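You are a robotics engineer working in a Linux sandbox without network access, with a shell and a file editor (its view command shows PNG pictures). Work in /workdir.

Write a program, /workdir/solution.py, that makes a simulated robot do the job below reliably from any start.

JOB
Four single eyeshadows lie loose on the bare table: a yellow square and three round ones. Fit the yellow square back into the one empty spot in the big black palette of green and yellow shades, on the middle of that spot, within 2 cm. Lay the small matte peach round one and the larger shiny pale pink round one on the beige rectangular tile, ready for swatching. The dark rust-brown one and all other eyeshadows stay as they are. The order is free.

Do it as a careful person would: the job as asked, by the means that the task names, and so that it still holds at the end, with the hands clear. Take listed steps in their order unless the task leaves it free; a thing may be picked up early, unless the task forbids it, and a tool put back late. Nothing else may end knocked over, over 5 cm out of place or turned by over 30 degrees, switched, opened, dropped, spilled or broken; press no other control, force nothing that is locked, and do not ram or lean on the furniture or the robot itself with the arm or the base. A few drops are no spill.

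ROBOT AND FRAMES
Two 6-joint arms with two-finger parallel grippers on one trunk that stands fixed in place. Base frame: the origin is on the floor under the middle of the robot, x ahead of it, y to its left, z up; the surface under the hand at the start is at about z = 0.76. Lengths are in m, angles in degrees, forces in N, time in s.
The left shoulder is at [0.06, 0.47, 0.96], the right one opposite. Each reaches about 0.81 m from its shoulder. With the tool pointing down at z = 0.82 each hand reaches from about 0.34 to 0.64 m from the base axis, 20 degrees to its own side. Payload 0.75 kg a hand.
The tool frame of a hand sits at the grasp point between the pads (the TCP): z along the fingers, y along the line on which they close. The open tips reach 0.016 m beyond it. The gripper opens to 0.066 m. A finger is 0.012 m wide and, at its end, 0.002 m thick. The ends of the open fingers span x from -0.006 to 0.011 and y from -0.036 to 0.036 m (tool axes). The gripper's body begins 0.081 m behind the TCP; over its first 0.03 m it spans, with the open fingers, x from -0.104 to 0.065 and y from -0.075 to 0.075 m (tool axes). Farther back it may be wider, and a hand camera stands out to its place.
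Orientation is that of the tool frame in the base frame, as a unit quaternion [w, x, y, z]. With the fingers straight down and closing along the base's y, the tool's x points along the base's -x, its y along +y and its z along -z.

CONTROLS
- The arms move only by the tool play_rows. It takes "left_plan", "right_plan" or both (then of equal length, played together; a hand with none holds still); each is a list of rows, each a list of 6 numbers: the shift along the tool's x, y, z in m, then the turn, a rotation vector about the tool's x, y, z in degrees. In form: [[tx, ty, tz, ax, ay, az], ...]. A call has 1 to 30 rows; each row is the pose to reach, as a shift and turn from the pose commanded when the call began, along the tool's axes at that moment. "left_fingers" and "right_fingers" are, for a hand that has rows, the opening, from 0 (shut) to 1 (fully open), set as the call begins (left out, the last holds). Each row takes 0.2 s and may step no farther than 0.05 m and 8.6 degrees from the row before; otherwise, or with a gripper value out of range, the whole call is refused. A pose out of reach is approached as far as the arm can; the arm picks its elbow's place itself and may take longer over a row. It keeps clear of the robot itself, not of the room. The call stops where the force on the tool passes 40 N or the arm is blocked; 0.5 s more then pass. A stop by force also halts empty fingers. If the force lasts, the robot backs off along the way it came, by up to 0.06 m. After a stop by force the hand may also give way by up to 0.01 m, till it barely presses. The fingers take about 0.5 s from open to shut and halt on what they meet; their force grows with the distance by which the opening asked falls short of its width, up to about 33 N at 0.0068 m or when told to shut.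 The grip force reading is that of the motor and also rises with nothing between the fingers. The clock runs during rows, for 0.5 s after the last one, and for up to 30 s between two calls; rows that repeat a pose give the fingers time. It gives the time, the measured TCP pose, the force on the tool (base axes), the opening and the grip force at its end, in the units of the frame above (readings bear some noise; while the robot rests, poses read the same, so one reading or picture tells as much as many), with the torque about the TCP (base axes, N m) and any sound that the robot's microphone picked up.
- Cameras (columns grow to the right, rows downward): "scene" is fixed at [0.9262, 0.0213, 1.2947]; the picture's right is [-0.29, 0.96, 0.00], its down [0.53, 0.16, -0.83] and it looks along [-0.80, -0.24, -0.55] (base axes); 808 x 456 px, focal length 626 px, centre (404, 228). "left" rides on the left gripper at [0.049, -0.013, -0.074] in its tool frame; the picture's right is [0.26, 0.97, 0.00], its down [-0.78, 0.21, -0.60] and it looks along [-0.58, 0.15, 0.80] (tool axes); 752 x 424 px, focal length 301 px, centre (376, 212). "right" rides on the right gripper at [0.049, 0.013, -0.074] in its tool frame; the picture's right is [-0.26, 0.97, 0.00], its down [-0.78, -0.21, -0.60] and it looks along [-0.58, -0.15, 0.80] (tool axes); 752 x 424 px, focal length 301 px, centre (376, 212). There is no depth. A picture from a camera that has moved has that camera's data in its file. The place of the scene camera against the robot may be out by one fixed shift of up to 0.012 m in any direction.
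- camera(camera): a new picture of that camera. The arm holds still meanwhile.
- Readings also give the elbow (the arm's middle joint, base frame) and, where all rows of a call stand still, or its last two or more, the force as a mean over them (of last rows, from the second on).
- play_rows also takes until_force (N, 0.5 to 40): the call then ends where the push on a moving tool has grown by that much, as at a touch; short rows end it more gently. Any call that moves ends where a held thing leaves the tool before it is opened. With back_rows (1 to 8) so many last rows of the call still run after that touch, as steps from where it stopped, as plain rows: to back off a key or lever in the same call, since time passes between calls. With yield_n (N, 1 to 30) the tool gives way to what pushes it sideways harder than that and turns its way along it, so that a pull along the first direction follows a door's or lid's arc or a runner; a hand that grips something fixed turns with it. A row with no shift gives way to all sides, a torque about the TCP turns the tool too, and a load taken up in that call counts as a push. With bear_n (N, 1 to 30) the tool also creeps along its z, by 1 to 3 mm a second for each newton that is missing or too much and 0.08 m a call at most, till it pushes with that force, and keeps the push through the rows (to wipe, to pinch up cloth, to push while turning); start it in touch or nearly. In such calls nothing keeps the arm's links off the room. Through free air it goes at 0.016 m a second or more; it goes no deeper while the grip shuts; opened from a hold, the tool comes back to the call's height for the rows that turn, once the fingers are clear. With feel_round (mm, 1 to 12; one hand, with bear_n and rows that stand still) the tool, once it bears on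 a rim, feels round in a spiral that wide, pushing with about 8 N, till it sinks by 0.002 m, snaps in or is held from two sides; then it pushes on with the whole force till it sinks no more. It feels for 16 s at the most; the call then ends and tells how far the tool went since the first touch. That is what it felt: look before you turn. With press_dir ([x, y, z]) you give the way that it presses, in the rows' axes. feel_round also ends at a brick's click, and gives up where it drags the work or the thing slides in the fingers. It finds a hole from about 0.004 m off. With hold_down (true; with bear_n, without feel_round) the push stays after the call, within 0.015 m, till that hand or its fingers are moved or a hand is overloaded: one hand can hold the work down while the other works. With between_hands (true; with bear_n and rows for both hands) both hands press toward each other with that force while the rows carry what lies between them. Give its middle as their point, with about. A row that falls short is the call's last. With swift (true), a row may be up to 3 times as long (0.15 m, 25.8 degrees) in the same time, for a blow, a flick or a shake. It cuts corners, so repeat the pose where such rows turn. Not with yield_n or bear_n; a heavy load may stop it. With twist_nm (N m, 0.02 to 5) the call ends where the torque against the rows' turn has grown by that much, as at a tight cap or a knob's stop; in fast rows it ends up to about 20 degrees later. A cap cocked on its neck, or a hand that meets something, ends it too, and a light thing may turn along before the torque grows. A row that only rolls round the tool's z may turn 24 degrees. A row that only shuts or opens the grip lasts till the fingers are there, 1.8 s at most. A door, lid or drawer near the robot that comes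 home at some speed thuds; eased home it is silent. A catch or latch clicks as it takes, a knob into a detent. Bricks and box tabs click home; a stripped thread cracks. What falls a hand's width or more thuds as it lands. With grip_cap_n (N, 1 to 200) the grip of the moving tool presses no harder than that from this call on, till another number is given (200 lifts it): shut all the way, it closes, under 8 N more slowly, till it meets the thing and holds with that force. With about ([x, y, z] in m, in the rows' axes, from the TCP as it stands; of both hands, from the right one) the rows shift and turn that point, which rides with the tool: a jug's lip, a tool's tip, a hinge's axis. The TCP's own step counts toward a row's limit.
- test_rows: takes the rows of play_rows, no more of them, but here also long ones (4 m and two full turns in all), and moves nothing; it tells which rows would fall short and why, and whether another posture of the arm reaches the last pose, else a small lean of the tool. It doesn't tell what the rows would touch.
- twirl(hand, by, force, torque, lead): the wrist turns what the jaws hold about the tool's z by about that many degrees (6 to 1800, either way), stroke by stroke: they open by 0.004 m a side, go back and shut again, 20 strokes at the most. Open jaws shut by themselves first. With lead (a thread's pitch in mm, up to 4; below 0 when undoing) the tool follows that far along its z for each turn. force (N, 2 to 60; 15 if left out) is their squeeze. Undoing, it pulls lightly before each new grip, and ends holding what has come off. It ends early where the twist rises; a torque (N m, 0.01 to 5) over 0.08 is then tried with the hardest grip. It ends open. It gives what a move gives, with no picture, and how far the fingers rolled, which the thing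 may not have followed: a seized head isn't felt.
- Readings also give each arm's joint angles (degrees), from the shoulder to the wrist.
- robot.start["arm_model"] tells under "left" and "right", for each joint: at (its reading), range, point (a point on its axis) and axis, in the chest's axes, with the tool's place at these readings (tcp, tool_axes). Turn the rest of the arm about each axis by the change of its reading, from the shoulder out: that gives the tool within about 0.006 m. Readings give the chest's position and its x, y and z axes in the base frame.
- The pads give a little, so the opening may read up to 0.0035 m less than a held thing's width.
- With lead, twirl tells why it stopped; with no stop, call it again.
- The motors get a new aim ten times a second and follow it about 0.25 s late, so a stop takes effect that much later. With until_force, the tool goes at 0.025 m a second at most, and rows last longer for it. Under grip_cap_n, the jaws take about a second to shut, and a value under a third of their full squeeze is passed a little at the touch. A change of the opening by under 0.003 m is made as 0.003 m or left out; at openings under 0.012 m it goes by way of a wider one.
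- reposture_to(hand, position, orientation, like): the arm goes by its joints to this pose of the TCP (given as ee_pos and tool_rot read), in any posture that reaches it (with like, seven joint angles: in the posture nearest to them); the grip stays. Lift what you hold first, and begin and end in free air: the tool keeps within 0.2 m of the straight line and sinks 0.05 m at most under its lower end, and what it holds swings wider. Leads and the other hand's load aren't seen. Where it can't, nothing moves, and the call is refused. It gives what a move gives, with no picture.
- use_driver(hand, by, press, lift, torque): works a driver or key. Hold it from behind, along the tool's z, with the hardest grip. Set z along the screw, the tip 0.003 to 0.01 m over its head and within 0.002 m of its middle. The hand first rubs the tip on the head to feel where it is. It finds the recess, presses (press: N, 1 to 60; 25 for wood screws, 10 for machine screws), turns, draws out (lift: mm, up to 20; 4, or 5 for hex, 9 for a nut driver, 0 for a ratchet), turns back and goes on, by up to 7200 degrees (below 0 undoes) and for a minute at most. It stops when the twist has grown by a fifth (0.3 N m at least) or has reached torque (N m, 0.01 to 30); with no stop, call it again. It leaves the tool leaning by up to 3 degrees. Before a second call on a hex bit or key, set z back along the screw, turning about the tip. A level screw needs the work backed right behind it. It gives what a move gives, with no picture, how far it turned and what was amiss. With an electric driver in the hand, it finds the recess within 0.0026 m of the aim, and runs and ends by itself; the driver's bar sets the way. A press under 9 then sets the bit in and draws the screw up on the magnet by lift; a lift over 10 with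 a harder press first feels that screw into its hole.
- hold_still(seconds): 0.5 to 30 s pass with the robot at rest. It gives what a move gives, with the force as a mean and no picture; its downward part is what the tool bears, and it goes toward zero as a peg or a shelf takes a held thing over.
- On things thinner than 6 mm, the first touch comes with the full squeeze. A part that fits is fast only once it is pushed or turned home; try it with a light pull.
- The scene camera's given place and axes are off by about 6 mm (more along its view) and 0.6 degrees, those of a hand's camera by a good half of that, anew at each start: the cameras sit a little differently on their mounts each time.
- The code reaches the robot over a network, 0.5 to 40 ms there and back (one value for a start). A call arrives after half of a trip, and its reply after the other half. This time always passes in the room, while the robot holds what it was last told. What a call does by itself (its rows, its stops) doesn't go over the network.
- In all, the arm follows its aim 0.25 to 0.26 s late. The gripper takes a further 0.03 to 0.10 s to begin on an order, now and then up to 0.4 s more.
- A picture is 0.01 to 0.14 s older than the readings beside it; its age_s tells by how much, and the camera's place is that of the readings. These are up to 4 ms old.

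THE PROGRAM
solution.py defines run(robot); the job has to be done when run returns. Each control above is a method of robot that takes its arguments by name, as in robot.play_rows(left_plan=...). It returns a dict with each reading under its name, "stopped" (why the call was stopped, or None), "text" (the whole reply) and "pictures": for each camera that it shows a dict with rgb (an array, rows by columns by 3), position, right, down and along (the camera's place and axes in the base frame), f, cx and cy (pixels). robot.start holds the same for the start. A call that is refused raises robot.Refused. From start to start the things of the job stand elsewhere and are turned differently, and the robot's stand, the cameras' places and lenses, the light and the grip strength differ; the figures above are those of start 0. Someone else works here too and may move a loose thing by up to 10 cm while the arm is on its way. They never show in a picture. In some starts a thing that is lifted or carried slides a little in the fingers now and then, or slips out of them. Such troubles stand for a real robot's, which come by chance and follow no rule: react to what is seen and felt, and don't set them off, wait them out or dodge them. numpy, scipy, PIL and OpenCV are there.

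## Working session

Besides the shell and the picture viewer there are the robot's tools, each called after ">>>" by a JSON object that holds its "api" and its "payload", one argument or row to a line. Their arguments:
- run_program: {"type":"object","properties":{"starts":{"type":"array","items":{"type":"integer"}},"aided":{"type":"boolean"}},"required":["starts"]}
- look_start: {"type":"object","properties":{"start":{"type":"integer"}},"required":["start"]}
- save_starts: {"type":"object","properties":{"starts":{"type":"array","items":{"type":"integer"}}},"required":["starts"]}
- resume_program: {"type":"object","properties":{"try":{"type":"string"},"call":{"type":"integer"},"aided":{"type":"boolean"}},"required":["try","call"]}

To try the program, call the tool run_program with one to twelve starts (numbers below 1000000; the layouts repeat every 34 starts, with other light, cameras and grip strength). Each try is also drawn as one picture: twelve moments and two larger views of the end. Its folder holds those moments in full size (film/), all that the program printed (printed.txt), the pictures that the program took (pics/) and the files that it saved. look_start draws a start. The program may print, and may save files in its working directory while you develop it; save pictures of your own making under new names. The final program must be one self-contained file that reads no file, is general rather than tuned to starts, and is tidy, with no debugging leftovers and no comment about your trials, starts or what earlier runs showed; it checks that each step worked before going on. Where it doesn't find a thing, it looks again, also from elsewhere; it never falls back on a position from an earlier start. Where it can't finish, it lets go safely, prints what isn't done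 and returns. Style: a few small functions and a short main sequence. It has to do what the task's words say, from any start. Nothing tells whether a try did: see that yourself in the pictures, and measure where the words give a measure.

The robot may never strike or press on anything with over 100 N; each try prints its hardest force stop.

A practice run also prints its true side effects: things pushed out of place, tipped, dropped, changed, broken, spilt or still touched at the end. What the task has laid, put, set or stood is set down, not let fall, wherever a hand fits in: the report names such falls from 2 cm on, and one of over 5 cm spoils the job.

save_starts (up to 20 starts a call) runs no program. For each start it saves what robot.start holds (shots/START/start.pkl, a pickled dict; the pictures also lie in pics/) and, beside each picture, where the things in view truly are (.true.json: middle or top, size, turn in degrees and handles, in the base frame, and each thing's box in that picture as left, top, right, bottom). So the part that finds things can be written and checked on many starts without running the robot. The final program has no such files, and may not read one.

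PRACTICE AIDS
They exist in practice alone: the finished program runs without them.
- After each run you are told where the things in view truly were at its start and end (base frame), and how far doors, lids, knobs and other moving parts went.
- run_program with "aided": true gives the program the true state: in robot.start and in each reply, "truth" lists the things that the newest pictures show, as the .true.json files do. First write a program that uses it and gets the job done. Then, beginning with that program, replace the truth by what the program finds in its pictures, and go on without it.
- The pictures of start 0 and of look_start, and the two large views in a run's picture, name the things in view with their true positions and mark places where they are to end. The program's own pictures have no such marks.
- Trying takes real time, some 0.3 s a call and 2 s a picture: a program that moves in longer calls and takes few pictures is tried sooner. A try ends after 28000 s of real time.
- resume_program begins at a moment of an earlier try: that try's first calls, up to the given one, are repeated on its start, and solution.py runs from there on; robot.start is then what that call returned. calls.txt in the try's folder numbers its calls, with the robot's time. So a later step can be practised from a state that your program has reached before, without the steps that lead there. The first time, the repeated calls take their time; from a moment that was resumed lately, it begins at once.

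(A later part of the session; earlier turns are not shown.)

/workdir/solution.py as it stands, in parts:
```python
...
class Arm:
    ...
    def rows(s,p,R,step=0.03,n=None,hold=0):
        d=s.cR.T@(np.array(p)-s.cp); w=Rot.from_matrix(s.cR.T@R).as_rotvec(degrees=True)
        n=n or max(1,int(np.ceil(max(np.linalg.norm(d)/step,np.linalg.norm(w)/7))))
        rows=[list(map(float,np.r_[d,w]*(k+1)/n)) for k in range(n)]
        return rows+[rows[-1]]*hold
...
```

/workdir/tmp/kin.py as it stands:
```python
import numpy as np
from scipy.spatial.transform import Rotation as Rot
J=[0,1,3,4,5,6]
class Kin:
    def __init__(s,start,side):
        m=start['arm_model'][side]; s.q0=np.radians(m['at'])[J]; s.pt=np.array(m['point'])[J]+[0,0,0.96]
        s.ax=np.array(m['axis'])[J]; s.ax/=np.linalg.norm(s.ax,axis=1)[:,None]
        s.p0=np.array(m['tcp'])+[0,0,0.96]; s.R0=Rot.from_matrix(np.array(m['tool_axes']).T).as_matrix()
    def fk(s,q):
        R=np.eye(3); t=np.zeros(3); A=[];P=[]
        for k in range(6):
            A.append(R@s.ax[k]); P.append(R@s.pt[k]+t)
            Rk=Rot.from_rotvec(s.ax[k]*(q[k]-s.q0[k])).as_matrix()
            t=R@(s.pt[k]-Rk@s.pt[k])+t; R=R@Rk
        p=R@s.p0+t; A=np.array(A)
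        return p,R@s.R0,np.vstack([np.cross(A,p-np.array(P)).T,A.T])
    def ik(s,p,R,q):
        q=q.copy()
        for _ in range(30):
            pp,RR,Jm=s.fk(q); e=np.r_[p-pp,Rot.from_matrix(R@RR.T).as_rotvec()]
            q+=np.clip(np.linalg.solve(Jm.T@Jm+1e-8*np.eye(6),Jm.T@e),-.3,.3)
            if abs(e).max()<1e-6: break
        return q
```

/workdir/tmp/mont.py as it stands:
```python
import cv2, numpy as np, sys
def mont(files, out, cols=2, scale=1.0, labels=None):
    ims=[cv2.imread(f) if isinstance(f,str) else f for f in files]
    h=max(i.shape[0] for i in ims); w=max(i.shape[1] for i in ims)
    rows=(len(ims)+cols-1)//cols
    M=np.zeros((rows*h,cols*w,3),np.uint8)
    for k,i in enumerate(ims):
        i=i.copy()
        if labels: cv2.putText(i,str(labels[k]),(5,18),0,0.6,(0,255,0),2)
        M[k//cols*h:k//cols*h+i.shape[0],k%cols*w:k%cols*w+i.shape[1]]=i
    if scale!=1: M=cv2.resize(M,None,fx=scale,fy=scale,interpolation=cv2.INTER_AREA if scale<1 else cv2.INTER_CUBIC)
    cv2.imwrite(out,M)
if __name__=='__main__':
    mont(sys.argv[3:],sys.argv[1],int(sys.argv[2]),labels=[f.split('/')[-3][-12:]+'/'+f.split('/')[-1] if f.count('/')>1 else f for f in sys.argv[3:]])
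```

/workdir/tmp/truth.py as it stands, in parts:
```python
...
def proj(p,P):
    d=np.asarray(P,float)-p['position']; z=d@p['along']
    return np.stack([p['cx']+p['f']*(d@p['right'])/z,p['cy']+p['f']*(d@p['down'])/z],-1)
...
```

View /workdir/tmp/a.png

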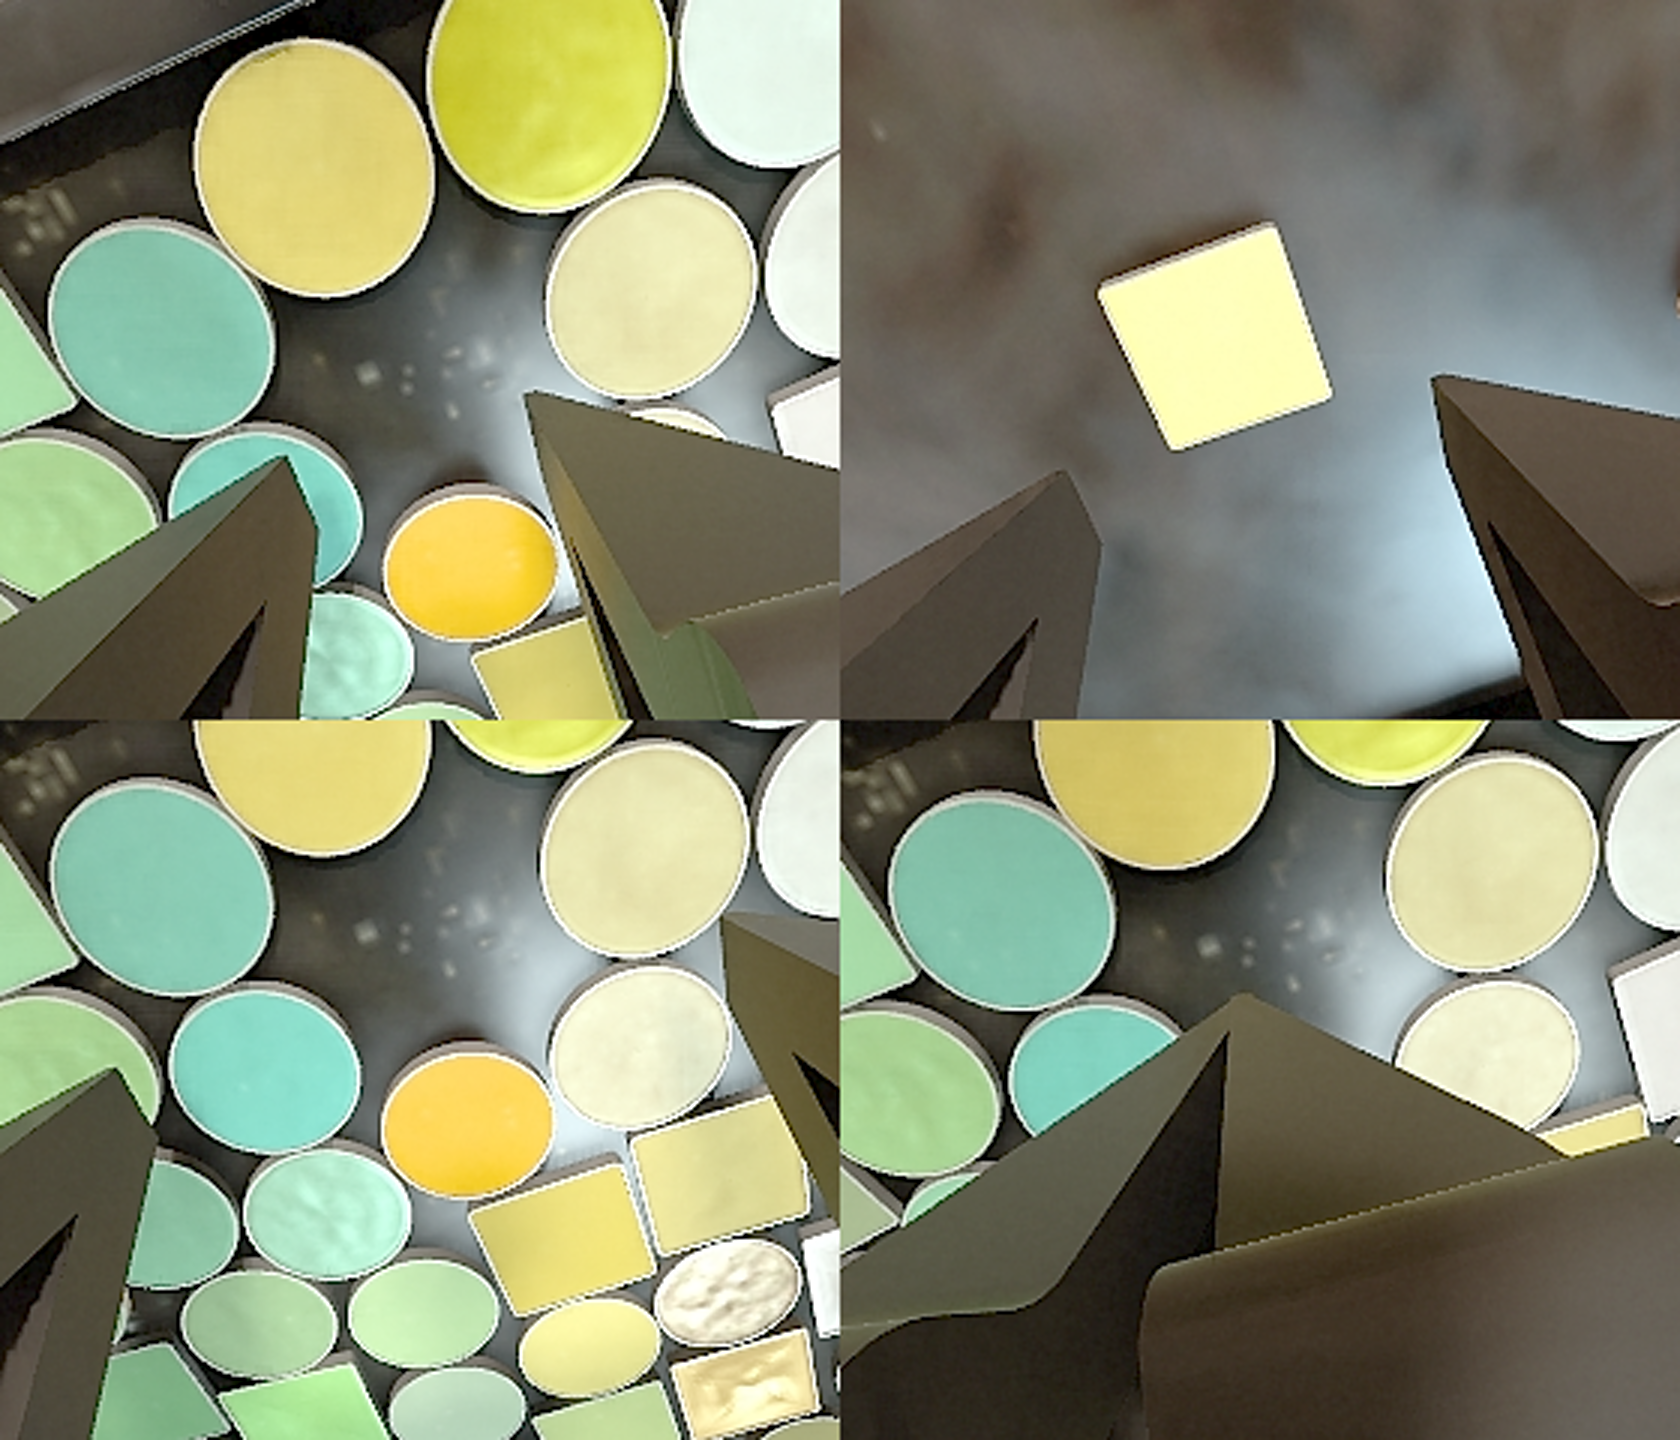

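```bash
cd /workdir; cat > tmp/fit0.py <<'E'
import numpy as np, cv2, pickle
from scipy.spatial.transform import Rotation as Rot
from scipy.ndimage import map_coordinates
from scipy.optimize import least_squares
class View:
    def __init__(s,p):
        s.rgb=p['rgb']; s.t=np.array(p['position'],float); s.R=Rot.from_matrix(np.array([p['right'],p['down'],p['along']]).T).as_matrix()
        s.f=p['f']; s.c=np.array([p['cx'],p['cy']])-0.5
        s.g=s.rgb.astype(np.float32).mean(2)
    def pix(s,xy,z):
        P=np.concatenate([xy,np.broadcast_to(z,xy.shape[:-1])[...,None]],-1); d=(P-s.t)@s.R
        return s.c+s.f*d[...,:2]/np.maximum(d[...,2:],1e-6)
    def rays(s,uv): return np.concatenate([(uv-s.c)/s.f,np.ones(uv.shape[:-1]+(1,))],-1)@s.R.T
    def hit(s,uv,z):
        d=s.rays(uv); return s.t[:2]+d[...,:2]*((z-s.t[2])/d[...,2:])
    def ortho(s,c,half,z,res):
        a=np.arange(-half,half,res); xy=np.stack(np.meshgrid(c[0]+a,c[1]+a,indexing='ij'),-1)
        uv=s.pix(xy,z).astype(np.float32); return cv2.remap(s.rgb,uv[...,0],uv[...,1],cv2.INTER_LINEAR),xy
def edges(v,c,z,w,r=0.013,n=72):
    a=np.arange(n)*2*np.pi/n; d=np.c_[np.cos(a),np.sin(a)]; o=np.linspace(-w,w,41)
    uv=v.pix(c+d[:,None]*(r+o)[None,:,None],z)
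    g=map_coordinates(v.g,[uv[...,1],uv[...,0]],order=1,cval=np.nan)
    from scipy.ndimage import gaussian_filter1d
    px=np.linalg.norm(uv[:,1]-uv[:,0],axis=1)
    D=-gaussian_filter1d(g,0.5/np.median(px),axis=1,order=1)/px[:,None]
    ok=np.isfinite(D).all(1); D=np.nan_to_num(D)
    k=D[:,1:-1].argmax(1)+1; i=np.arange(n)
    a_,b_,c_=D[i,k-1],D[i,k],D[i,k+1]; s=np.clip(0.5*(a_-c_)/np.minimum(a_-2*b_+c_,-1e-6),-1,1)
    ok&=(b_>8)&(k>1)&(k<39)
    return (uv[i,k]+s[:,None]*(uv[i,k+1]-uv[i,k-1])/2)[ok]
def fit(v,cs,z,ws=(0.003,0.0015,0.001),r=0.013):
    cs=np.array(cs,float)
    for w in ws:
        E=[edges(v,c,z,w) for c in cs]; keep=[len(e)>40 for e in E]
        E=[e for e,k in zip(E,keep) if k]; cs=cs[keep]
        if not len(cs): return cs,None
        idx=np.concatenate([[i]*len(e) for i,e in enumerate(E)]); rays=v.rays(np.concatenate(E))
        def pts(x,rays):
            d=Rot.from_rotvec([x[0],x[1],0]).apply(rays); return v.t[:2]+d[:,:2]*((z-v.t[2]-x[2])/d[:,2:])
        cr=v.rays(v.pix(cs,z))
        def res(x):
            c=pts(x,cr)+x[3:].reshape(-1,2)
            return (np.linalg.norm(pts(x,rays)-c[idx],axis=1)-r)/0.0001
        o=least_squares(res,np.zeros(3+2*len(cs)),loss='cauchy',x_scale=1e-3); x=o.x
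        cs=pts(x,cr)+x[3:].reshape(-1,2); v.R=Rot.from_rotvec([x[0],x[1],0]).as_matrix()@v.R; v.t[2]+=x[2]
        inl=np.array([(abs(o.fun[idx==i])<2.5).sum() for i in range(len(cs))])
        if w!=ws[0]: cs=cs[inl>45]
    return cs,np.median(abs(o.fun))*0.1
def hough(v,c,half,z):
    im,xy=v.ortho(c,half,z,0.0005); g=cv2.GaussianBlur(im.max(2),(0,0),1)
    C=cv2.HoughCircles(g,cv2.HOUGH_GRADIENT_ALT,1,30,param1=150,param2=0.75,minRadius=21,maxRadius=31)
    if C is None: return np.zeros((0,2)),im
    C=C[0]; return xy[0,0]+C[:,[1,0]]*0.0005,im
E
python3 - <<'E'
import sys; sys.path.insert(0,'/workdir/tmp')
from fit0 import *
import copy
np.set_printoptions(precision=2,suppress=True,linewidth=200)
L=pickle.load(open('runs/003_start0/log.pkl','rb'))
for e in L:
    if e['kind']!='pic' or 'right' not in e['r']['pictures']: continue
    p=e['r']['pictures']['right']; v=View(p); R0=v.R.copy(); t0=v.t.copy()
    cs,im=hough(v,[0.54,-0.32],0.08,0.7675)
    if len(cs)<3: continue
    cs,err=fit(v,cs,0.7675)
    if len(cs)<3: continue
    g=cs[np.argmin(np.linalg.norm(cs-[0.503,-0.298],axis=1))]
    print(t0*1e3,len(cs),'err',round(err,3),'tilt',Rot.from_matrix(v.R@R0.T).as_rotvec(degrees=True),'dz',(v.t-t0)[2]*1e3,'mustard',g*1e3)
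    S=[]
    for c in cs:
        if np.linalg.norm(c-[0.53,-0.3])>0.04: continue
        u=copy.deepcopy(v); c2,er=fit(u,[c],0.7675,(0.001,0.001))
        if len(c2): S.append(np.r_[Rot.from_matrix(u.R@v.R.T).as_rotvec(degrees=True)[:2],(u.t-v.t)[2]*1e3])
    print('   single: mean',np.mean(S,0),'std',np.std(S,0),len(S))
E
```

```text
[ 398.5 -289.3 1026.4] 8 err 0.115 tilt [5.26 0.17 0.  ] dz -2.557138696648309 mustard [ 500.5  -293.04]
   single: mean [-0.14  1.51  3.95] std [0.52 1.02 2.53] 3
[ 484.2 -286.7  975.9] 16 err 0.087 tilt [ 5.15 -0.55  0.  ] dz -2.942065196824717 mustard [ 502.87 -298.71]
   single: mean [-0.48  1.42  1.17] std [0.77 0.99 0.86] 6
[ 486.6 -286.6  929.5] 16 err 0.07 tilt [ 4.93 -0.51 -0.  ] dz -1.6904152585369703 mustard [ 502.43 -299.3 ]
   single: mean [0.   0.72 0.9 ] std [0.55 0.56 0.7 ] 6
[ 486.  -287.1  899.3] 16 err 0.056 tilt [ 4.87 -0.58  0.  ] dz -1.0826685252989243 mustard [ 502.41 -299.47]
   single: mean [ 0.02 -0.07 -0.21] std [0.47 0.43 0.8 ] 6
[ 484.9 -286.4  879. ] 15 err 0.049 tilt [ 4.76 -0.5   0.  ] dz -0.804066242839574 mustard [ 502.19 -299.3 ]
   single: mean [-0.03 -0.05 -0.13] std [0.24 0.27 0.42] 6
[ 484.9 -286.2  877.2] 12 err 0.046 tilt [ 4.76 -0.62  0.  ] dz -1.163376892444723 mustard [ 502.6  -299.08]
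   single: mean [0.16 0.1  0.05] std [0.55 0.49 0.8 ] 5
[ 484.8 -286.2  877. ] 9 err 0.041 tilt [ 4.77 -0.57 -0.  ] dz -1.0703583349425116 mustard [ 502.52 -299.07]
   single: mean [ 0.07 -0.14 -0.14] std [0.28 0.05 0.19] 4
[ 484.7 -286.1  876.7] 8 err 0.036 tilt [ 4.74 -0.62 -0.  ] dz -1.0867524520130623 mustard [ 502.68 -299.07]
   single: mean [0.13 0.04 0.24] std [0.42 0.44 0.4 ] 4
[ 481.  -288.7  893.9] 13 err 0.053 tilt [ 4.78 -0.54  0.  ] dz -1.2527497744007077 mustard [ 502.26 -298.9 ]
   single: mean [ 0.14  0.11 -0.02] std [0.42 0.99 0.53] 5
[ 516.7 -348.2  894.6] 11 err 0.052 tilt [ 4.41 -0.05 -0.  ] dz -5.4972031030325885 mustard [ 508.04 -297.61]
   single: mean [ 0.31  0.13 -0.3 ] std [0.21 0.25 0.17] 5
[ 482.1 -287.   897.2] 14 err 0.048 tilt [ 4.8  -0.53  0.  ] dz -1.38995519448315 mustard [ 502.35 -298.96]
   single: mean [-0.09  0.02 -0.12] std [0.36 0.26 0.36] 5
[ 542.9 -251.1  895. ] 12 err 0.043 tilt [ 4.37 -0.88 -0.  ] dz 1.3374631336675602 mustard [ 500.84 -292.98]
   single: mean [-0.51  0.46 -0.89] std [0.24 0.09 0.54] 4
```

```bash
cd /workdir; cat tmp/kin.py > tmp/lib1.py; cat >> tmp/lib1.py <<'E'
import pickle
LOG=[]
def quat(q): return Rot.from_quat([q[1],q[2],q[3],q[0]]).as_matrix()
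DOWN=np.diag([-1.,1,-1])
def down(yaw=0,lean=0): return Rot.from_euler('z',yaw,degrees=True).as_matrix()@Rot.from_euler('y',-lean,degrees=True).as_matrix()@DOWN
H=np.radians([0.18,1.1,0.45,0.15,0.4,0.3]); C0=np.radians([0,-1.0,0.45,0,-0.45,0]); S=np.array([1,1,1,1,-1,1.])
class Arm:
    def __init__(s,robot,side):
        s.robot,s.side=robot,side; s.K=Kin(robot.start,side); s.read(robot.start); s.qc=s.q.copy(); s.c=C0.copy()
    def read(s,r):
        s.r=r; s.p=np.array(r[s.side+'_ee_pos']); s.R=quat(r[s.side+'_tool_rot']); s.w=r[s.side+'_width']
        s.q=s.K.ik(s.p,s.R,np.radians(r[s.side+'_joint angles'])[J])
    def play(s,qs,f=None,tag='',**kw):
        for i in range(0,len(qs),30):
            p0,R0,_=s.K.fk(s.qc); rows=[]
            for q in qs[i:i+30]:
                p,R,_=s.K.fk(q); rows.append(list(map(float,np.r_[R0.T@(p-p0),Rot.from_matrix(R0.T@R).as_rotvec(degrees=True)])))
            a={s.side+'_plan':rows}
            if f is not None: a[s.side+'_fingers']=f
            r=s.robot.play_rows(**a,**kw); s.read(r); s.qc=q.copy()
            LOG.append(dict(kind='move',tag=tag,side=s.side,qc=s.qc.copy(),q=s.q.copy(),r=r))
        return r
    def line(s,p,R,step=0.025):
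        w=Rot.from_matrix(R@s.R.T).as_rotvec(); n=max(1,int(np.ceil(max(np.linalg.norm(p-s.p)/step,np.linalg.norm(w)/0.09))))
        qs=[s.q]
        for k in range(1,n+1): qs.append(s.K.ik(s.p+(p-s.p)*k/n,Rot.from_rotvec(w*k/n).as_matrix()@s.R,qs[-1]))
        return qs
    def go(s,p,R,f=None,tag='',step=0.025,**kw):
        p=np.array(p,float); qs=s.line(p,R,step)
        cs=[b+s.c+H*np.clip((b-a)/np.radians(0.1),-1,1) for a,b in zip(qs,qs[1:])]
        s.play(cs+[cs[-1]],f,tag,**kw); s.rep(tag,p,R)
    def settle(s,p,R,f=None,tag='',n=4,back=0.5,hold=2):
        p=np.array(p,float); q=s.K.ik(p,R,s.q); d=np.radians(back)*S
        b=q-d+s.c-H*S; e=q+s.c+H*S; m=q-d+s.c+H*S
        cs=[b,b]+[m+(e-m)*k/n for k in range(n+1)]+[e]*hold
        s.play(cs,f,tag); s.c=s.qc-s.q-H*S; s.rep(tag,p,R)
    def rep(s,tag,p,R):
        r=s.r;print(tag,'t=%.1f'%r['clock'],np.round(p,4),'err',np.round((s.p-p)*1e3,1),'rot',np.round(Rot.from_matrix(s.R@R.T).as_rotvec(degrees=True),2),'qc-q',np.round(np.degrees(s.qc-s.q),2),'F',r[s.side+'_ft_force'],'w',s.w,r['stopped'] or '')
    def pic(s,cam=None,tag=''):
        r=s.robot.camera(camera=cam or s.side); LOG.append(dict(kind='pic',tag=tag,side=s.side,r=r,p=s.p.copy(),R=s.R.copy(),w=s.w)); return r
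def dump(): pickle.dump(LOG,open('log.pkl','wb'))
def thing(r,name): 
    for t in r['truth']:
        if name in t['name']: return t
E
cat tmp/lib1.py > solution.py; cat >> solution.py <<'E'
def run(robot):
    rng=np.random.default_rng(0)
    a=Arm(robot,'right'); l=Arm(robot,'left')
    g=np.array(thing(robot.start,'gap')['top']); t=np.array(thing(robot.start,'tile')['centre'])
    l.go([0.3,0.3,1.0],down(0))
    a.go(t+[0,0,0.12],down(0),f=0.7); a.pic(tag='tile_hi')
    a.go(t+[0.01,0,0.045],down(0)); a.pic(tag='tile')
    a.go(t+[0.01,0,0.045],down(0),f=0.35); a.pic(tag='tile')
    a.go(g+[-0.05,0,0.05],down(0),f=0.4,tag='go')
    a.go(g+[0,0,0.045],down(0),tag='go')
    for k in range(14):
        p=g+[0,0,0.04]+rng.uniform(-1,1,3)*0.002
        a.settle(p,down(rng.uniform(-2,2)),tag='settle')
        if k%3==0: a.pic(tag='settle')
    for k in range(3):
        p=g+[0,0,0.04]+rng.uniform(-1,1,3)*0.002
        a.settle(p,down(0),tag='settle'); a.settle(p,down(0),tag='settle')
        a.settle(p-[0,0,0.007],down(0),tag='lower')
    for k in range(8):
        p=g+[0,0,0.04]+rng.uniform(-1,1,3)*0.003
        a.go(p,down(0),tag='go')
    a.pic(tag='go')
    for k in range(3):
        a.read(robot.hold_still(seconds=2)); a.rep('hold',p,down(0))
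    dump()
E
```

```text
(no output)
```

>>> {"api": "run_program", "payload": {
  "starts": [1,2,3],
  "aided": true
}}

```text
start 1: the program ran to its end; ended at 83 s after 49 calls; force stops 0; side effects: none; picture: runs/004_start1/film.png
truly, at the start (base frame, m): square light lemon matte eyeshadow middle [0.298, -0.391, 0.762], turned 80.0 degrees; gap among the yellow eyeshadows top [0.531, -0.3, 0.764], turned -90.0 degrees; round peach matte eyeshadow middle [0.46, 0.034, 0.762], turned 113.0 degrees; swatch tile middle [0.31, -0.101, 0.763], turned 27.0 degrees; round salmon metallic eyeshadow middle [0.38, -0.315, 0.762], turned 110.0 degrees; round dusty rust matte eyeshadow middle [0.31, -0.21, 0.762], turned -90.0 degrees; round scarlet matte eyeshadow middle [0.521, -0.023, 0.779], turned -90.0 degrees; square brick satin eyeshadow middle [0.521, -0.05, 0.776], turned -91.0 degrees; round apricot matte eyeshadow middle [0.527, 0.005, 0.782], turned -90.0 degrees; round apricot satin eyeshadow middle [0.523, 0.034, 0.785], turned -90.0 degrees; square dusty raspberry satin eyeshadow middle [0.524, 0.07, 0.788], turned -90.0 degrees; square rosewood shimmer eyeshadow middle [0.549, -0.025, 0.779], turned -91.0 degrees; round brick satin eyeshadow middle [0.547, -0.052, 0.776], turned -90.0 degrees; square apricot matte eyeshadow middle [0.557, 0.001, 0.782], turned -91.0 degrees; round deep watermelon pink matte eyeshadow middle [0.557, 0.036, 0.785], turned -90.0 degrees; round burgundy metallic eyeshadow middle [0.551, 0.07, 0.788], turned -90.0 degrees
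truly, at the end (base frame, m): square light lemon matte eyeshadow middle [0.298, -0.391, 0.762], turned 80.0 degrees; gap among the yellow eyeshadows top [0.531, -0.3, 0.764], turned -90.0 degrees; round peach matte eyeshadow middle [0.46, 0.034, 0.762], turned 113.0 degrees; swatch tile middle [0.31, -0.101, 0.763], turned 27.0 degrees; round salmon metallic eyeshadow middle [0.38, -0.315, 0.762], turned 110.0 degrees; round mustard satin eyeshadow middle [0.503, -0.298, 0.766], turned -90.0 degrees; round marigold matte eyeshadow middle [0.559, -0.3, 0.766], turned -90.0 degrees; round dusty butter satin eyeshadow middle [0.53, -0.267, 0.766], turned -90.0 degrees; round jade satin eyeshadow middle [0.54, -0.323, 0.766], turned -90.0 degrees; round jade satin eyeshadow middle [0.513, -0.323, 0.766], turned -90.0 degrees; round sand satin eyeshadow middle [0.556, -0.273, 0.766], turned -90.0 degrees; round chartreuse shimmer eyeshadow middle [0.503, -0.272, 0.766], turned -90.0 degrees; round sea green shimmer eyeshadow middle [0.566, -0.326, 0.766], turned -90.0 degrees; round leaf green satin eyeshadow middle [0.53, -0.349, 0.766], turned -90.0 degrees; round dusty ice mint satin eyeshadow middle [0.508, -0.245, 0.766], turned -90.0 degrees; round light sage satin eyeshadow middle [0.534, -0.24, 0.766], turned -90.0 degrees
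26 -0.29  0.11] F [-1.6, -1.1, 3.6] w 0.026 
settle t=58.4 [ 0.5292 -0.3004  0.8028] err [1.3 1.  2.2] rot [ 0.11 -0.23  0.  ] qc-q [ 0.06  0.18  0.6   0.23 -0.42  0.08] F [4.5, 1.3, 4.6] w 0.026 
lower t=60.8 [ 0.5292 -0.3004  0.7958] err [ 0.3 -0.8 -0.3] rot [ 0.11 -0.11  0.11] qc-q [ 0.19  0.24  0.43  0.15 -0.15  0.36] F [2.2, -0.3, 5.4] w 0.026 
settle t=63.1 [ 0.5294 -0.2997  0.8032] err [0.  0.1 0.4] rot [0.   0.   0.23] qc-q [ 0.18  0.27  0.46  0.15 -0.22  0.59] F [3.5, 0.8, 4.9] w 0.026 
settle t=65.4 [ 0.5294 -0.2997  0.8032] err [-0.7  0.8 -0.4] rot [-0.11  0.11 -0.23] qc-q [ 0.04  0.2   0.5   0.22 -0.34  0.18] F [4.5, 0.8, 6.0] w 0.026 
lower t=67.7 [ 0.5294 -0.2997  0.7962] err [-0.5  0.2 -1.2] rot [ 0.34  0.23 -0.11] qc-q [ 0.17  0.09  0.46 -0.24 -0.28  0.43] F [-2.8, -1.2, 3.2] w 0.026 
go t=68.7 [ 0.532  -0.3018  0.8067] err [ 0.4 -1.4  1. ] rot [-0.57  0.34  0.34] qc-q [-0.2  -2.31  0.16 -0.06 -0.4  -0.02] F [-1.8, -0.4, -7.8] w 0.026 
go t=69.6 [ 0.5302 -0.3024  0.8048] err [ 0.3 -1.   0.2] rot [-0.46  0.11 -0.11] qc-q [-0.04 -2.24  0.75  0.21 -0.71  0.06] F [20.0, 6.1, -5.2] w 0.026 
go t=70.5 [ 0.5336 -0.3004  0.8067] err [-0.5 -0.5  1.8] rot [-0.11  0.11  0.11] qc-q [ 0.09  0.28 -0.42 -0.16  0.16 -0.08] F [-17.3, -7.1, 1.1] w 0.026 
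go t=71.5 [ 0.531  -0.3004  0.8047] err [-0.1  0.6  1.1] rot [-0.23  0.23  0.11] qc-q [ 0.04 -1.61  0.88 -0.12 -0.9   0.34] F [15.2, 4.8, -2.1] w 0.026 
go t=72.4 [ 0.534  -0.2973  0.8038] err [1.9 0.2 1.5] rot [ 0.11 -0.46 -0.34] qc-q [ 0.19  0.19 -0.31 -0.18 -0.05  0.09] F [-14.7, -6.0, 2.6] w 0.026 
go t=73.3 [ 0.5325 -0.3     0.8042] err [-0.6 -0.8 -0.3] rot [-0.11  0.11  0.23] qc-q [-0.16 -2.08  0.33 -0.23 -0.26  0.05] F [15.6, 6.1, -4.9] w 0.026 
go t=74.2 [ 0.5327 -0.3005  0.8054] err [-1.2 -0.6  0.6] rot [-0.23  0.46  0.  ] qc-q [-0.07 -1.98 -0.28 -0.2  -0.14  0.39] F [-3.1, -0.1, -8.5] w 0.026 
go t=75.2 [ 0.5323 -0.2974  0.8017] err [-0.6 -0.4  1.3] rot [-0.11  0.11  0.  ] qc-q [ 0.16  0.24  0.25 -0.21 -0.57  0.38] F [1.1, -0.3, 4.4] w 0.026 
hold t=77.8 [ 0.5323 -0.2974  0.8017] err [-1.1 -0.4  0.6] rot [-0.23  0.11  0.  ] qc-q [ 0.1   0.23  0.12 -0.09 -0.47  0.26] F [0.1, -0.8, 4.1] w 0.026 
hold t=80.3 [ 0.5323 -0.2974  0.8017] err [-1.3 -0.1 -0.2] rot [-0.23  0.23  0.  ] qc-q [ 0.07  0.1   0.2  -0.13 -0.52  0.26] F [-0.4, -1.2, 4.0] w 0.026 
hold t=82.8 [ 0.5323 -0.2974  0.8017] err [-1.5 -0.1 -0.7] rot [-0.23  0.23  0.  ] qc-q [ 0.06  0.09  0.12 -0.13 -0.42  0.25] F [-0.2, -0.6, 3.8] w 0.026

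start 2: the program ran to its end; ended at 83 s after 49 calls; force stops 0; side effects: none; picture: runs/004_start2/film.png
truly, at the start (base frame, m): square light lemon matte eyeshadow middle [0.389, -0.237, 0.762], turned -97.0 degrees; gap among the yellow eyeshadows top [0.531, -0.3, 0.764], turned -90.0 degrees; round peach matte eyeshadow middle [0.283, -0.09, 0.762], turned -30.0 degrees; swatch tile middle [0.378, -0.051, 0.763], turned 174.0 degrees; round salmon metallic eyeshadow middle [0.274, -0.293, 0.762], turned -104.0 degrees; round dusty rust matte eyeshadow middle [0.31, -0.21, 0.762], turned -90.0 degrees; round scarlet matte eyeshadow middle [0.521, -0.024, 0.779], turned -90.0 degrees; square brick satin eyeshadow middle [0.521, -0.05, 0.776], turned -91.0 degrees; round olive shimmer eyeshadow middle [0.504, -0.403, 0.766], turned -90.0 degrees; round olive satin eyeshadow middle [0.507, -0.377, 0.766], turned -90.0 degrees; square fern green matte eyeshadow middle [0.503, -0.35, 0.766], turned -90.0 degrees; round apricot matte eyeshadow middle [0.527, 0.005, 0.782], turned -90.0 degrees; round apricot satin eyeshadow middle [0.523, 0.034, 0.785], turned -90.0 degrees; round jade satin eyeshadow middle [0.513, -0.323, 0.766], turned -90.0 degrees; round mustard satin eyeshadow middle [0.503, -0.299, 0.766], turned -90.0 degrees; square dusty raspberry satin eyeshadow middle [0.524, 0.07, 0.788], turned -90.0 degrees
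truly, at the end (base frame, m): square light lemon matte eyeshadow middle [0.389, -0.237, 0.762], turned -97.0 degrees; gap among the yellow eyeshadows top [0.531, -0.3, 0.764], turned -90.0 degrees; round peach matte eyeshadow middle [0.283, -0.09, 0.762], turned -30.0 degrees; swatch tile middle [0.378, -0.051, 0.763], turned 174.0 degrees; round salmon metallic eyeshadow middle [0.274, -0.293, 0.762], turned -104.0 degrees; round jade satin eyeshadow middle [0.54, -0.323, 0.766], turned -90.0 degrees; round marigold matte eyeshadow middle [0.559, -0.3, 0.766], turned -90.0 degrees; round mustard satin eyeshadow middle [0.503, -0.299, 0.766], turned -90.0 degrees; round dusty butter satin eyeshadow middle [0.53, -0.267, 0.766], turned -90.0 degrees; round jade satin eyeshadow middle [0.513, -0.323, 0.766], turned -90.0 degrees; round sand satin eyeshadow middle [0.556, -0.273, 0.766], turned -90.0 degrees; round chartreuse shimmer eyeshadow middle [0.503, -0.272, 0.766], turned -90.0 degrees; round sea green shimmer eyeshadow middle [0.566, -0.326, 0.766], turned -90.0 degrees; round leaf green satin eyeshadow middle [0.53, -0.35, 0.766], turned -90.0 degrees; square mustard matte eyeshadow middle [0.586, -0.293, 0.766], turned -90.0 degrees; round dusty ice mint satin eyeshadow middle [0.508, -0.245, 0.766], turned -90.0 degrees
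14 -0.26  0.25] F [0.0, -0.5, 4.0] w 0.026 
settle t=58.3 [ 0.5292 -0.3004  0.8028] err [-0.7 -0.9  0.6] rot [ 0.   -0.23  0.11] qc-q [ 0.22  0.48 -0.02  0.23  0.15  0.36] F [5.8, 0.6, 6.0] w 0.026 
lower t=60.6 [ 0.5292 -0.3004  0.7958] err [ 0.6  1.3 -0.1] rot [ 0.23  0.34 -0.11] qc-q [ 0.24  0.15  0.6  -0.15 -0.38  0.45] F [-0.7, -0.8, 3.7] w 0.026 
settle t=63.0 [ 0.5294 -0.2997  0.8032] err [ 0.3 -0.4 -0.4] rot [-0.34  0.   -0.23] qc-q [ 0.17  0.    0.78  0.22 -0.54 -0.03] F [6.2, 3.2, 5.6] w 0.026 
settle t=65.3 [ 0.5294 -0.2997  0.8032] err [-0.9 -0.1  0.8] rot [-0.11  0.    0.23] qc-q [ 0.1   0.21  0.57  0.34 -0.57  0.07] F [7.2, 1.8, 4.5] w 0.026 
lower t=67.6 [ 0.5294 -0.2997  0.7962] err [-1.  -0.7 -2.6] rot [0.23 0.23 0.  ] qc-q [ 0.26  0.06  0.28 -0.   -0.27  0.41] F [3.9, 1.1, 4.5] w 0.026 
go t=68.6 [ 0.532  -0.3018  0.8067] err [ 0.1 -1.3  1.9] rot [-0.23  0.11 -0.11] qc-q [-0.03 -2.   -0.46 -0.1   0.05 -0.03] F [-4.6, -0.4, -8.8] w 0.026 
go t=69.5 [ 0.5302 -0.3024  0.8048] err [ 2.2 -0.1  2.4] rot [-0.11 -0.34  0.34] qc-q [ 0.24 -1.13  0.71  0.25 -0.47  0.04] F [15.1, 4.8, -0.6] w 0.026 
go t=70.4 [ 0.5336 -0.3004  0.8067] err [ 0.  -0.1  4.1] rot [-0.11  0.23 -0.23] qc-q [ 0.26  0.29 -0.18  0.03 -0.4   0.17] F [-9.4, -3.9, 2.9] w 0.026 
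go t=71.3 [ 0.531  -0.3004  0.8047] err [ 1.8 -0.1  2. ] rot [-0.11 -0.11  0.  ] qc-q [ 0.27 -1.11  0.83  0.07 -0.69 -0.26] F [15.1, 4.8, -0.6] w 0.026 
go t=72.3 [ 0.534  -0.2973  0.8038] err [-0.2  0.3  2.4] rot [-0.11 -0.23  0.  ] qc-q [ 0.15  0.42 -0.77  0.21  0.45  0.19] F [-19.8, -7.7, 2.4] w 0.026 
go t=73.2 [ 0.5325 -0.3     0.8042] err [2.  1.6 1.9] rot [-0.11 -0.34  0.  ] qc-q [-0.29 -2.05  0.82  0.26 -0.46 -0.5 ] F [21.0, 8.6, -4.8] w 0.026 
go t=74.1 [ 0.5327 -0.3005  0.8054] err [1.3 1.5 3.1] rot [ 0.   -0.34  0.  ] qc-q [-0.26 -1.95  0.58  0.13 -0.18 -0.41] F [9.7, 4.4, -6.1] w 0.026 
go t=75.1 [ 0.5323 -0.2974  0.8017] err [-1.3  0.7  0.6] rot [-0.23  0.34  0.11] qc-q [ 0.1   0.04  0.46  0.11 -0.83  0.31] F [-7.5, -3.0, 3.3] w 0.026 
hold t=77.6 [ 0.5323 -0.2974  0.8017] err [-1.2  1.   0.3] rot [-0.11  0.34  0.11] qc-q [ 0.11 -0.    0.47 -0.01 -0.76  0.38] F [-5.9, -2.8, 3.8] w 0.026 
hold t=80.1 [ 0.5323 -0.2974  0.8017] err [-0.7  1.2 -0.1] rot [-0.11  0.34  0.11] qc-q [ 0.11 -0.14  0.64 -0.01 -0.8   0.38] F [-4.8, -3.4, 4.2] w 0.026 
hold t=82.6 [ 0.5323 -0.2974  0.8017] err [-0.7  1.4 -0.4] rot [-0.11  0.34  0.11] qc-q [ 0.09 -0.18  0.66 -0.01 -0.77  0.36] F [-4.6, -2.1, 3.3] w 0.026

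start 3: the program ran to its end; ended at 83 s after 49 calls; force stops 0; side effects: none; picture: runs/004_start3/film.png
truly, at the start (base frame, m): square light lemon matte eyeshadow middle [0.303, -0.309, 0.762], turned -141.0 degrees; gap among the yellow eyeshadows top [0.531, -0.3, 0.764], turned -90.0 degrees; round peach matte eyeshadow middle [0.299, -0.078, 0.762], turned 3.0 degrees; swatch tile middle [0.402, -0.124, 0.763], turned -130.0 degrees; round salmon metallic eyeshadow middle [0.334, -0.369, 0.762], turned -44.0 degrees; round dusty rust matte eyeshadow middle [0.31, -0.21, 0.762], turned -90.0 degrees; round scarlet matte eyeshadow middle [0.521, -0.024, 0.779], turned -90.0 degrees; square brick satin eyeshadow middle [0.521, -0.05, 0.776], turned -91.0 degrees; round apricot satin eyeshadow middle [0.523, 0.034, 0.785], turned -90.0 degrees; round apricot matte eyeshadow middle [0.527, 0.005, 0.782], turned -90.0 degrees; square dusty raspberry satin eyeshadow middle [0.524, 0.07, 0.788], turned -90.0 degrees; square rosewood shimmer eyeshadow middle [0.549, -0.025, 0.779], turned -91.0 degrees; round brick satin eyeshadow middle [0.547, -0.052, 0.776], turned -90.0 degrees; square apricot matte eyeshadow middle [0.557, 0.001, 0.782], turned -91.0 degrees; round deep watermelon pink matte eyeshadow middle [0.557, 0.035, 0.785], turned -90.0 degrees; round burgundy metallic eyeshadow middle [0.551, 0.07, 0.788], turned -90.0 degrees
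truly, at the end (base frame, m): square light lemon matte eyeshadow middle [0.303, -0.309, 0.762], turned -141.0 degrees; gap among the yellow eyeshadows top [0.531, -0.3, 0.764], turned -90.0 degrees; round peach matte eyeshadow middle [0.299, -0.078, 0.762], turned 3.0 degrees; swatch tile middle [0.392, -0.075, 0.763], turned -129.0 degrees; round marigold matte eyeshadow middle [0.559, -0.3, 0.766], turned -90.0 degrees; round dusty butter satin eyeshadow middle [0.53, -0.267, 0.766], turned -90.0 degrees; round jade satin eyeshadow middle [0.54, -0.323, 0.766], turned -90.0 degrees; round sand satin eyeshadow middle [0.556, -0.273, 0.766], turned -90.0 degrees; round mustard satin eyeshadow middle [0.503, -0.299, 0.766], turned -90.0 degrees; round jade satin eyeshadow middle [0.513, -0.323, 0.766], turned -90.0 degrees; round chartreuse shimmer eyeshadow middle [0.503, -0.272, 0.766], turned -90.0 degrees; round sea green shimmer eyeshadow middle [0.566, -0.326, 0.766], turned -90.0 degrees; square mustard matte eyeshadow middle [0.586, -0.293, 0.766], turned -90.0 degrees; round light sage satin eyeshadow middle [0.534, -0.24, 0.766], turned -90.0 degrees; round dusty ice mint satin eyeshadow middle [0.508, -0.245, 0.766], turned -90.0 degrees; round leaf green satin eyeshadow middle [0.53, -0.35, 0.766], turned -90.0 degrees
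9 0.08 0.32 0.2  0.23] F [2.8, -0.1, 5.6] w 0.026 
settle t=58.1 [ 0.5292 -0.3004  0.8028] err [-1.6 -0.6 -1.9] rot [-0.23  0.57 -0.34] qc-q [ 0.14  0.03  0.17  0.34 -0.24 -0.13] F [-13.0, -5.9, 2.0] w 0.026 
lower t=60.4 [ 0.5292 -0.3004  0.7958] err [1.3 0.6 1. ] rot [ 0.23 -0.11  0.  ] qc-q [ 0.2  -0.    0.45  0.13 -0.31  0.03] F [3.7, 1.8, 4.3] w 0.026 
settle t=62.8 [ 0.5294 -0.2997  0.8032] err [ 0.5 -0.   0.5] rot [0.   0.   0.11] qc-q [ 0.22 -0.04  0.64  0.13 -0.45  0.17] F [4.6, 1.5, 3.8] w 0.026 
settle t=65.1 [ 0.5294 -0.2997  0.8032] err [-1.   0.2  0.5] rot [-0.23 -0.34  0.11] qc-q [ 0.03  0.31  0.08  0.52 -0.   -0.1 ] F [3.6, 1.1, 5.8] w 0.026 
lower t=67.4 [ 0.5294 -0.2997  0.7962] err [ 0.4 -0.9 -1.4] rot [ 0.11  0.34 -0.11] qc-q [ 0.24 -0.03  0.42  0.26 -0.29  0.12] F [-7.1, -3.5, 3.2] w 0.026 
go t=68.4 [ 0.532  -0.3018  0.8067] err [ 1.3 -0.3  2.1] rot [-0.23  0.23  0.34] qc-q [-0.1  -2.39  0.3   0.12 -0.4  -0.18] F [10.5, 4.6, -6.9] w 0.026 
go t=69.3 [ 0.5302 -0.3024  0.8048] err [0.8 0.3 2.6] rot [-0.23 -0.11 -0.23] qc-q [ 0.02 -2.1   0.75  0.55 -0.72 -0.35] F [16.8, 5.4, -3.6] w 0.026 
go t=70.2 [ 0.5336 -0.3004  0.8067] err [0.4 0.3 2.2] rot [-0.11  0.23  0.23] qc-q [ 0.01 -0.06  0.06  0.29 -0.25 -0.29] F [-15.6, -6.1, 2.1] w 0.026 
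go t=71.2 [ 0.531  -0.3004  0.8047] err [0.6 0.1 0.6] rot [0.   0.   0.23] qc-q [ 0.18 -2.28  0.64  0.16 -0.46  0.36] F [19.2, 6.4, -5.0] w 0.026 
go t=72.1 [ 0.534  -0.2973  0.8038] err [0.8 0.5 2.1] rot [-0.11  0.11  0.11] qc-q [ 0.19 -0.08  0.09  0.19 -0.15  0.15] F [-15.7, -6.3, 1.6] w 0.026 
go t=73.1 [ 0.5325 -0.3     0.8042] err [ 0.8 -0.3  0.2] rot [ 0.   -0.11  0.  ] qc-q [-0.08 -2.25  0.5   0.27 -0.25 -0.45] F [19.2, 7.9, -4.1] w 0.026 
go t=74.0 [ 0.5327 -0.3005  0.8054] err [-2.1 -1.2  0.1] rot [-0.23  0.8   0.  ] qc-q [ 0.1  -2.31  0.38  0.11 -0.41 -0.19] F [-1.8, -0.1, -7.0] w 0.026 
go t=74.9 [ 0.5323 -0.2974  0.8017] err [-0.7 -0.1 -0.7] rot [-0.11  0.23  0.  ] qc-q [ 0.21 -0.14  0.33  0.05 -0.49  0.08] F [-8.9, -3.5, 4.1] w 0.026 
hold t=77.5 [ 0.5323 -0.2974  0.8017] err [-0.7  0.3 -0.6] rot [-0.11  0.11  0.  ] qc-q [ 0.15 -0.08  0.26  0.1  -0.36 -0.  ] F [-5.4, -3.4, 4.3] w 0.026 
hold t=80.0 [ 0.5323 -0.2974  0.8017] err [-0.6  0.5 -0.9] rot [-0.11  0.11  0.  ] qc-q [ 0.13 -0.14  0.3   0.1  -0.35 -0.02] F [-5.8, -3.1, 3.2] w 0.026 
hold t=82.6 [ 0.5323 -0.2974  0.8017] err [-0.6  0.6 -1.3] rot [-0.11  0.11  0.  ] qc-q [ 0.12 -0.19  0.3   0.1  -0.3  -0.03] F [-4.8, -1.8, 3.6] w 0.026
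```

```bash
cd /workdir; grep settle runs/004_start2/printed.txt | cut -c1-150 | head -14; python3 - <<'E'
import sys; sys.path.insert(0,'/workdir/tmp')
from fit0 import *
from mont import mont
np.set_printoptions(precision=2,suppress=True,linewidth=200)
ims=[]
for s in (1,2,3):
  L=pickle.load(open(f'runs/004_start{s}/log.pkl','rb'))
  for e in L:
    if e['kind']!='pic': continue
    p=e['r']['pictures']['right']
    if e['tag']=='tile': ims.append(p['rgb'][...,::-1])
    if e['tag'] not in('settle','go'): continue
    v=View(p); R0=v.R.copy(); t0=v.t.copy()
    cs,im=hough(v,[0.54,-0.32],0.08,0.7675)
    cs,err=fit(v,cs,0.7675)
    g=cs[np.argmin(np.linalg.norm(cs-[0.503,-0.298],axis=1))]
    print(s,t0*1e3,len(cs),'err',round(err,3),'tilt',Rot.from_matrix(v.R@R0.T).as_rotvec(degrees=True),'dz %.2f'%((v.t-t0)[2]*1e3),'mustard',g*1e3)
mont(ims,'tmp/a.png',2)
E
```

```text
settle t=16.2 [ 0.5315 -0.3009  0.8022] err [ 0.7  0.8 -1.1] rot [-0.12 -0.23 -0.01] qc-q [ 0.04 -0.06  0.97  0.37 -0.59  0.04] F [6.4, 2.2, 5.5] w 0.
settle t=18.6 [ 0.5323 -0.2983  0.8044] err [-1.9 -0.8 -0.3] rot [ 0.11  0.12 -0.23] qc-q [ 0.11  0.22  0.36  0.2  -0.33 -0.04] F [-1.1, -1.9, 4.2] w 
settle t=20.9 [ 0.5312 -0.2983  0.8053] err [0.3 0.9 0.9] rot [-0.12 -0.11  0.04] qc-q [-0.03  0.25  0.52  0.37 -0.45 -0.22] F [4.5, 1.1, 3.9] w 0.026
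settle t=23.2 [ 0.5324 -0.3019  0.8049] err [ 0.1 -0.8  0.1] rot [ 0.11 -0.35  0.15] qc-q [0.06 0.52 0.02 0.38 0.14 0.01] F [6.3, 1.6, 5.9] w 0.026 
settle t=25.6 [ 0.5325 -0.2998  0.8032] err [ 1.2  0.8 -0.1] rot [0.   0.23 0.08] qc-q [ 0.05  0.11  0.77  0.29 -0.42  0.13] F [2.8, 0.7, 4.3] w 0.026
settle t=27.9 [ 0.5291 -0.3015  0.8047] err [-1.1 -0.3 -0.4] rot [ 0.11  0.   -0.24] qc-q [ 0.08  0.3   0.33  0.17 -0.13 -0.02] F [3.4, 0.3, 4.2] w 0.
settle t=30.3 [ 0.5315 -0.3005  0.806 ] err [-0.4 -1.  -1.5] rot [-0.24  0.57 -0.09] qc-q [ 0.17 -0.11  0.78  0.2  -0.79 -0.05] F [-12.0, -4.1, 1.7] w
settle t=32.6 [ 0.5317 -0.2994  0.8048] err [0.7 0.6 2.5] rot [ 0.11 -0.46 -0.01] qc-q [ 0.11  0.29  0.58  0.26 -0.51 -0.15] F [7.4, 1.4, 4.9] w 0.026
settle t=35.0 [ 0.5295 -0.2991  0.8041] err [ 0.5 -0.9  0.5] rot [-0.   -0.23  0.3 ] qc-q [ 0.19  0.44  0.39  0.35 -0.26  0.19] F [5.6, 2.1, 4.9] w 0.
settle t=37.3 [ 0.5309 -0.2984  0.8057] err [-0.8  0.7 -1.4] rot [0.12 0.11 0.11] qc-q [ 0.13  0.36  0.25  0.18 -0.1   0.33] F [5.5, 0.9, 5.1] w 0.026
settle t=39.6 [ 0.5313 -0.3007  0.8044] err [ 1.6 -0.6 -0.1] rot [-0.12 -0.11 -0.27] qc-q [ 0.2   0.16  0.61  0.35 -0.19  0.04] F [6.3, 0.6, 3.8] w 0.
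settle t=42.0 [ 0.5306 -0.2984  0.8029] err [-1.1 -0.7  0.8] rot [-0.12  0.23  0.08] qc-q [ 0.22  0.3   0.52  0.39 -0.49  0.12] F [3.0, -0.3, 5.3] w 0
settle t=44.3 [ 0.5293 -0.2987  0.8051] err [-1.   1.7  0.2] rot [ 0.11 -0.12 -0.1 ] qc-q [ 0.02  0.47  0.22  0.31 -0.22 -0.13] F [6.6, 1.0, 5.2] w 0.
settle t=46.7 [ 0.5325 -0.3018  0.8033] err [ 1.4 -0.7 -0.9] rot [ 0.23 -0.    0.02] qc-q [ 0.24  0.24  0.46  0.06 -0.15  0.23] F [5.8, 0.9, 6.2] w 0.
1 [ 483.4 -286.9  875.2] 9 err 0.043 tilt [ 2.25 -0.09 -0.  ] dz -3.93 mustard [ 504.54 -299.35]
1 [ 484.4 -287.8  878.5] 9 err 0.047 tilt [ 2.21 -0.26  0.  ] dz -4.37 mustard [ 504.76 -299.5 ]
1 [ 483.5 -288.6  880.1] 11 err 0.042 tilt [ 2.24 -0.15 -0.  ] dz -4.02 mustard [ 504.88 -299.47]
1 [ 483.8 -285.1  880.2] 11 err 0.042 tilt [ 2.31 -0.09 -0.  ] dz -3.98 mustard [ 504.85 -299.07]
1 [ 482.  -284.5  878. ] 11 err 0.047 tilt [ 2.26 -0.06  0.  ] dz -4.03 mustard [ 504.83 -299.05]
1 [ 484.  -285.2  877.1] 10 err 0.041 tilt [ 2.25 -0.14 -0.  ] dz -3.93 mustard [ 504.92 -299.53]
2 [ 483.9 -284.6  875.1] 10 err 0.045 tilt [ 0.92  2.28 -0.  ] dz 2.32 mustard [ 500.95 -302.49]
2 [ 483.6 -288.1  879. ] 10 err 0.042 tilt [ 0.89  2.3  -0.  ] dz 2.19 mustard [ 500.69 -302.5 ]
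2 [ 482.9 -288.9  879.1] 10 err 0.044 tilt [0.82 2.27 0.  ] dz 2.29 mustard [ 501.07 -302.55]
2 [ 482.  -283.7  878.5] 10 err 0.048 tilt [ 0.88  2.33 -0.  ] dz 2.28 mustard [ 501.37 -302.27]
2 [ 479.7 -282.5  879.4] 10 err 0.045 tilt [ 0.87  2.34 -0.  ] dz 2.20 mustard [ 501.06 -302.03]
2 [ 483.  -283.   876.9] 10 err 0.047 tilt [ 0.83  2.36 -0.  ] dz 2.12 mustard [ 501.26 -302.56]
3 [ 481.3 -286.7  872.5] 15 err 0.053 tilt [-6.59 -1.95 -0.  ] dz 0.80 mustard [ 506.79 -309.64]
3 [ 483.  -286.5  876.7] 16 err 0.057 tilt [-6.63 -2.01 -0.  ] dz 0.69 mustard [ 506.88 -309.2 ]
3 [ 482.5 -289.2  880.2] 15 err 0.054 tilt [-6.74 -2.09 -0.  ] dz 0.82 mustard [ 507.06 -309.22]
3 [ 483.4 -285.   880.1] 14 err 0.058 tilt [-6.71 -2.15 -0.01] dz 0.48 mustard [ 506.59 -309.26]
3 [ 480.8 -284.8  879. ] 15 err 0.052 tilt [-6.64 -2.    0.  ] dz 0.54 mustard [ 506.77 -309.42]
3 [ 483.3 -284.3  875.8] 16 err 0.056 tilt [-6.62 -2.15  0.  ] dz 0.35 mustard [ 506.88 -309.36]
```

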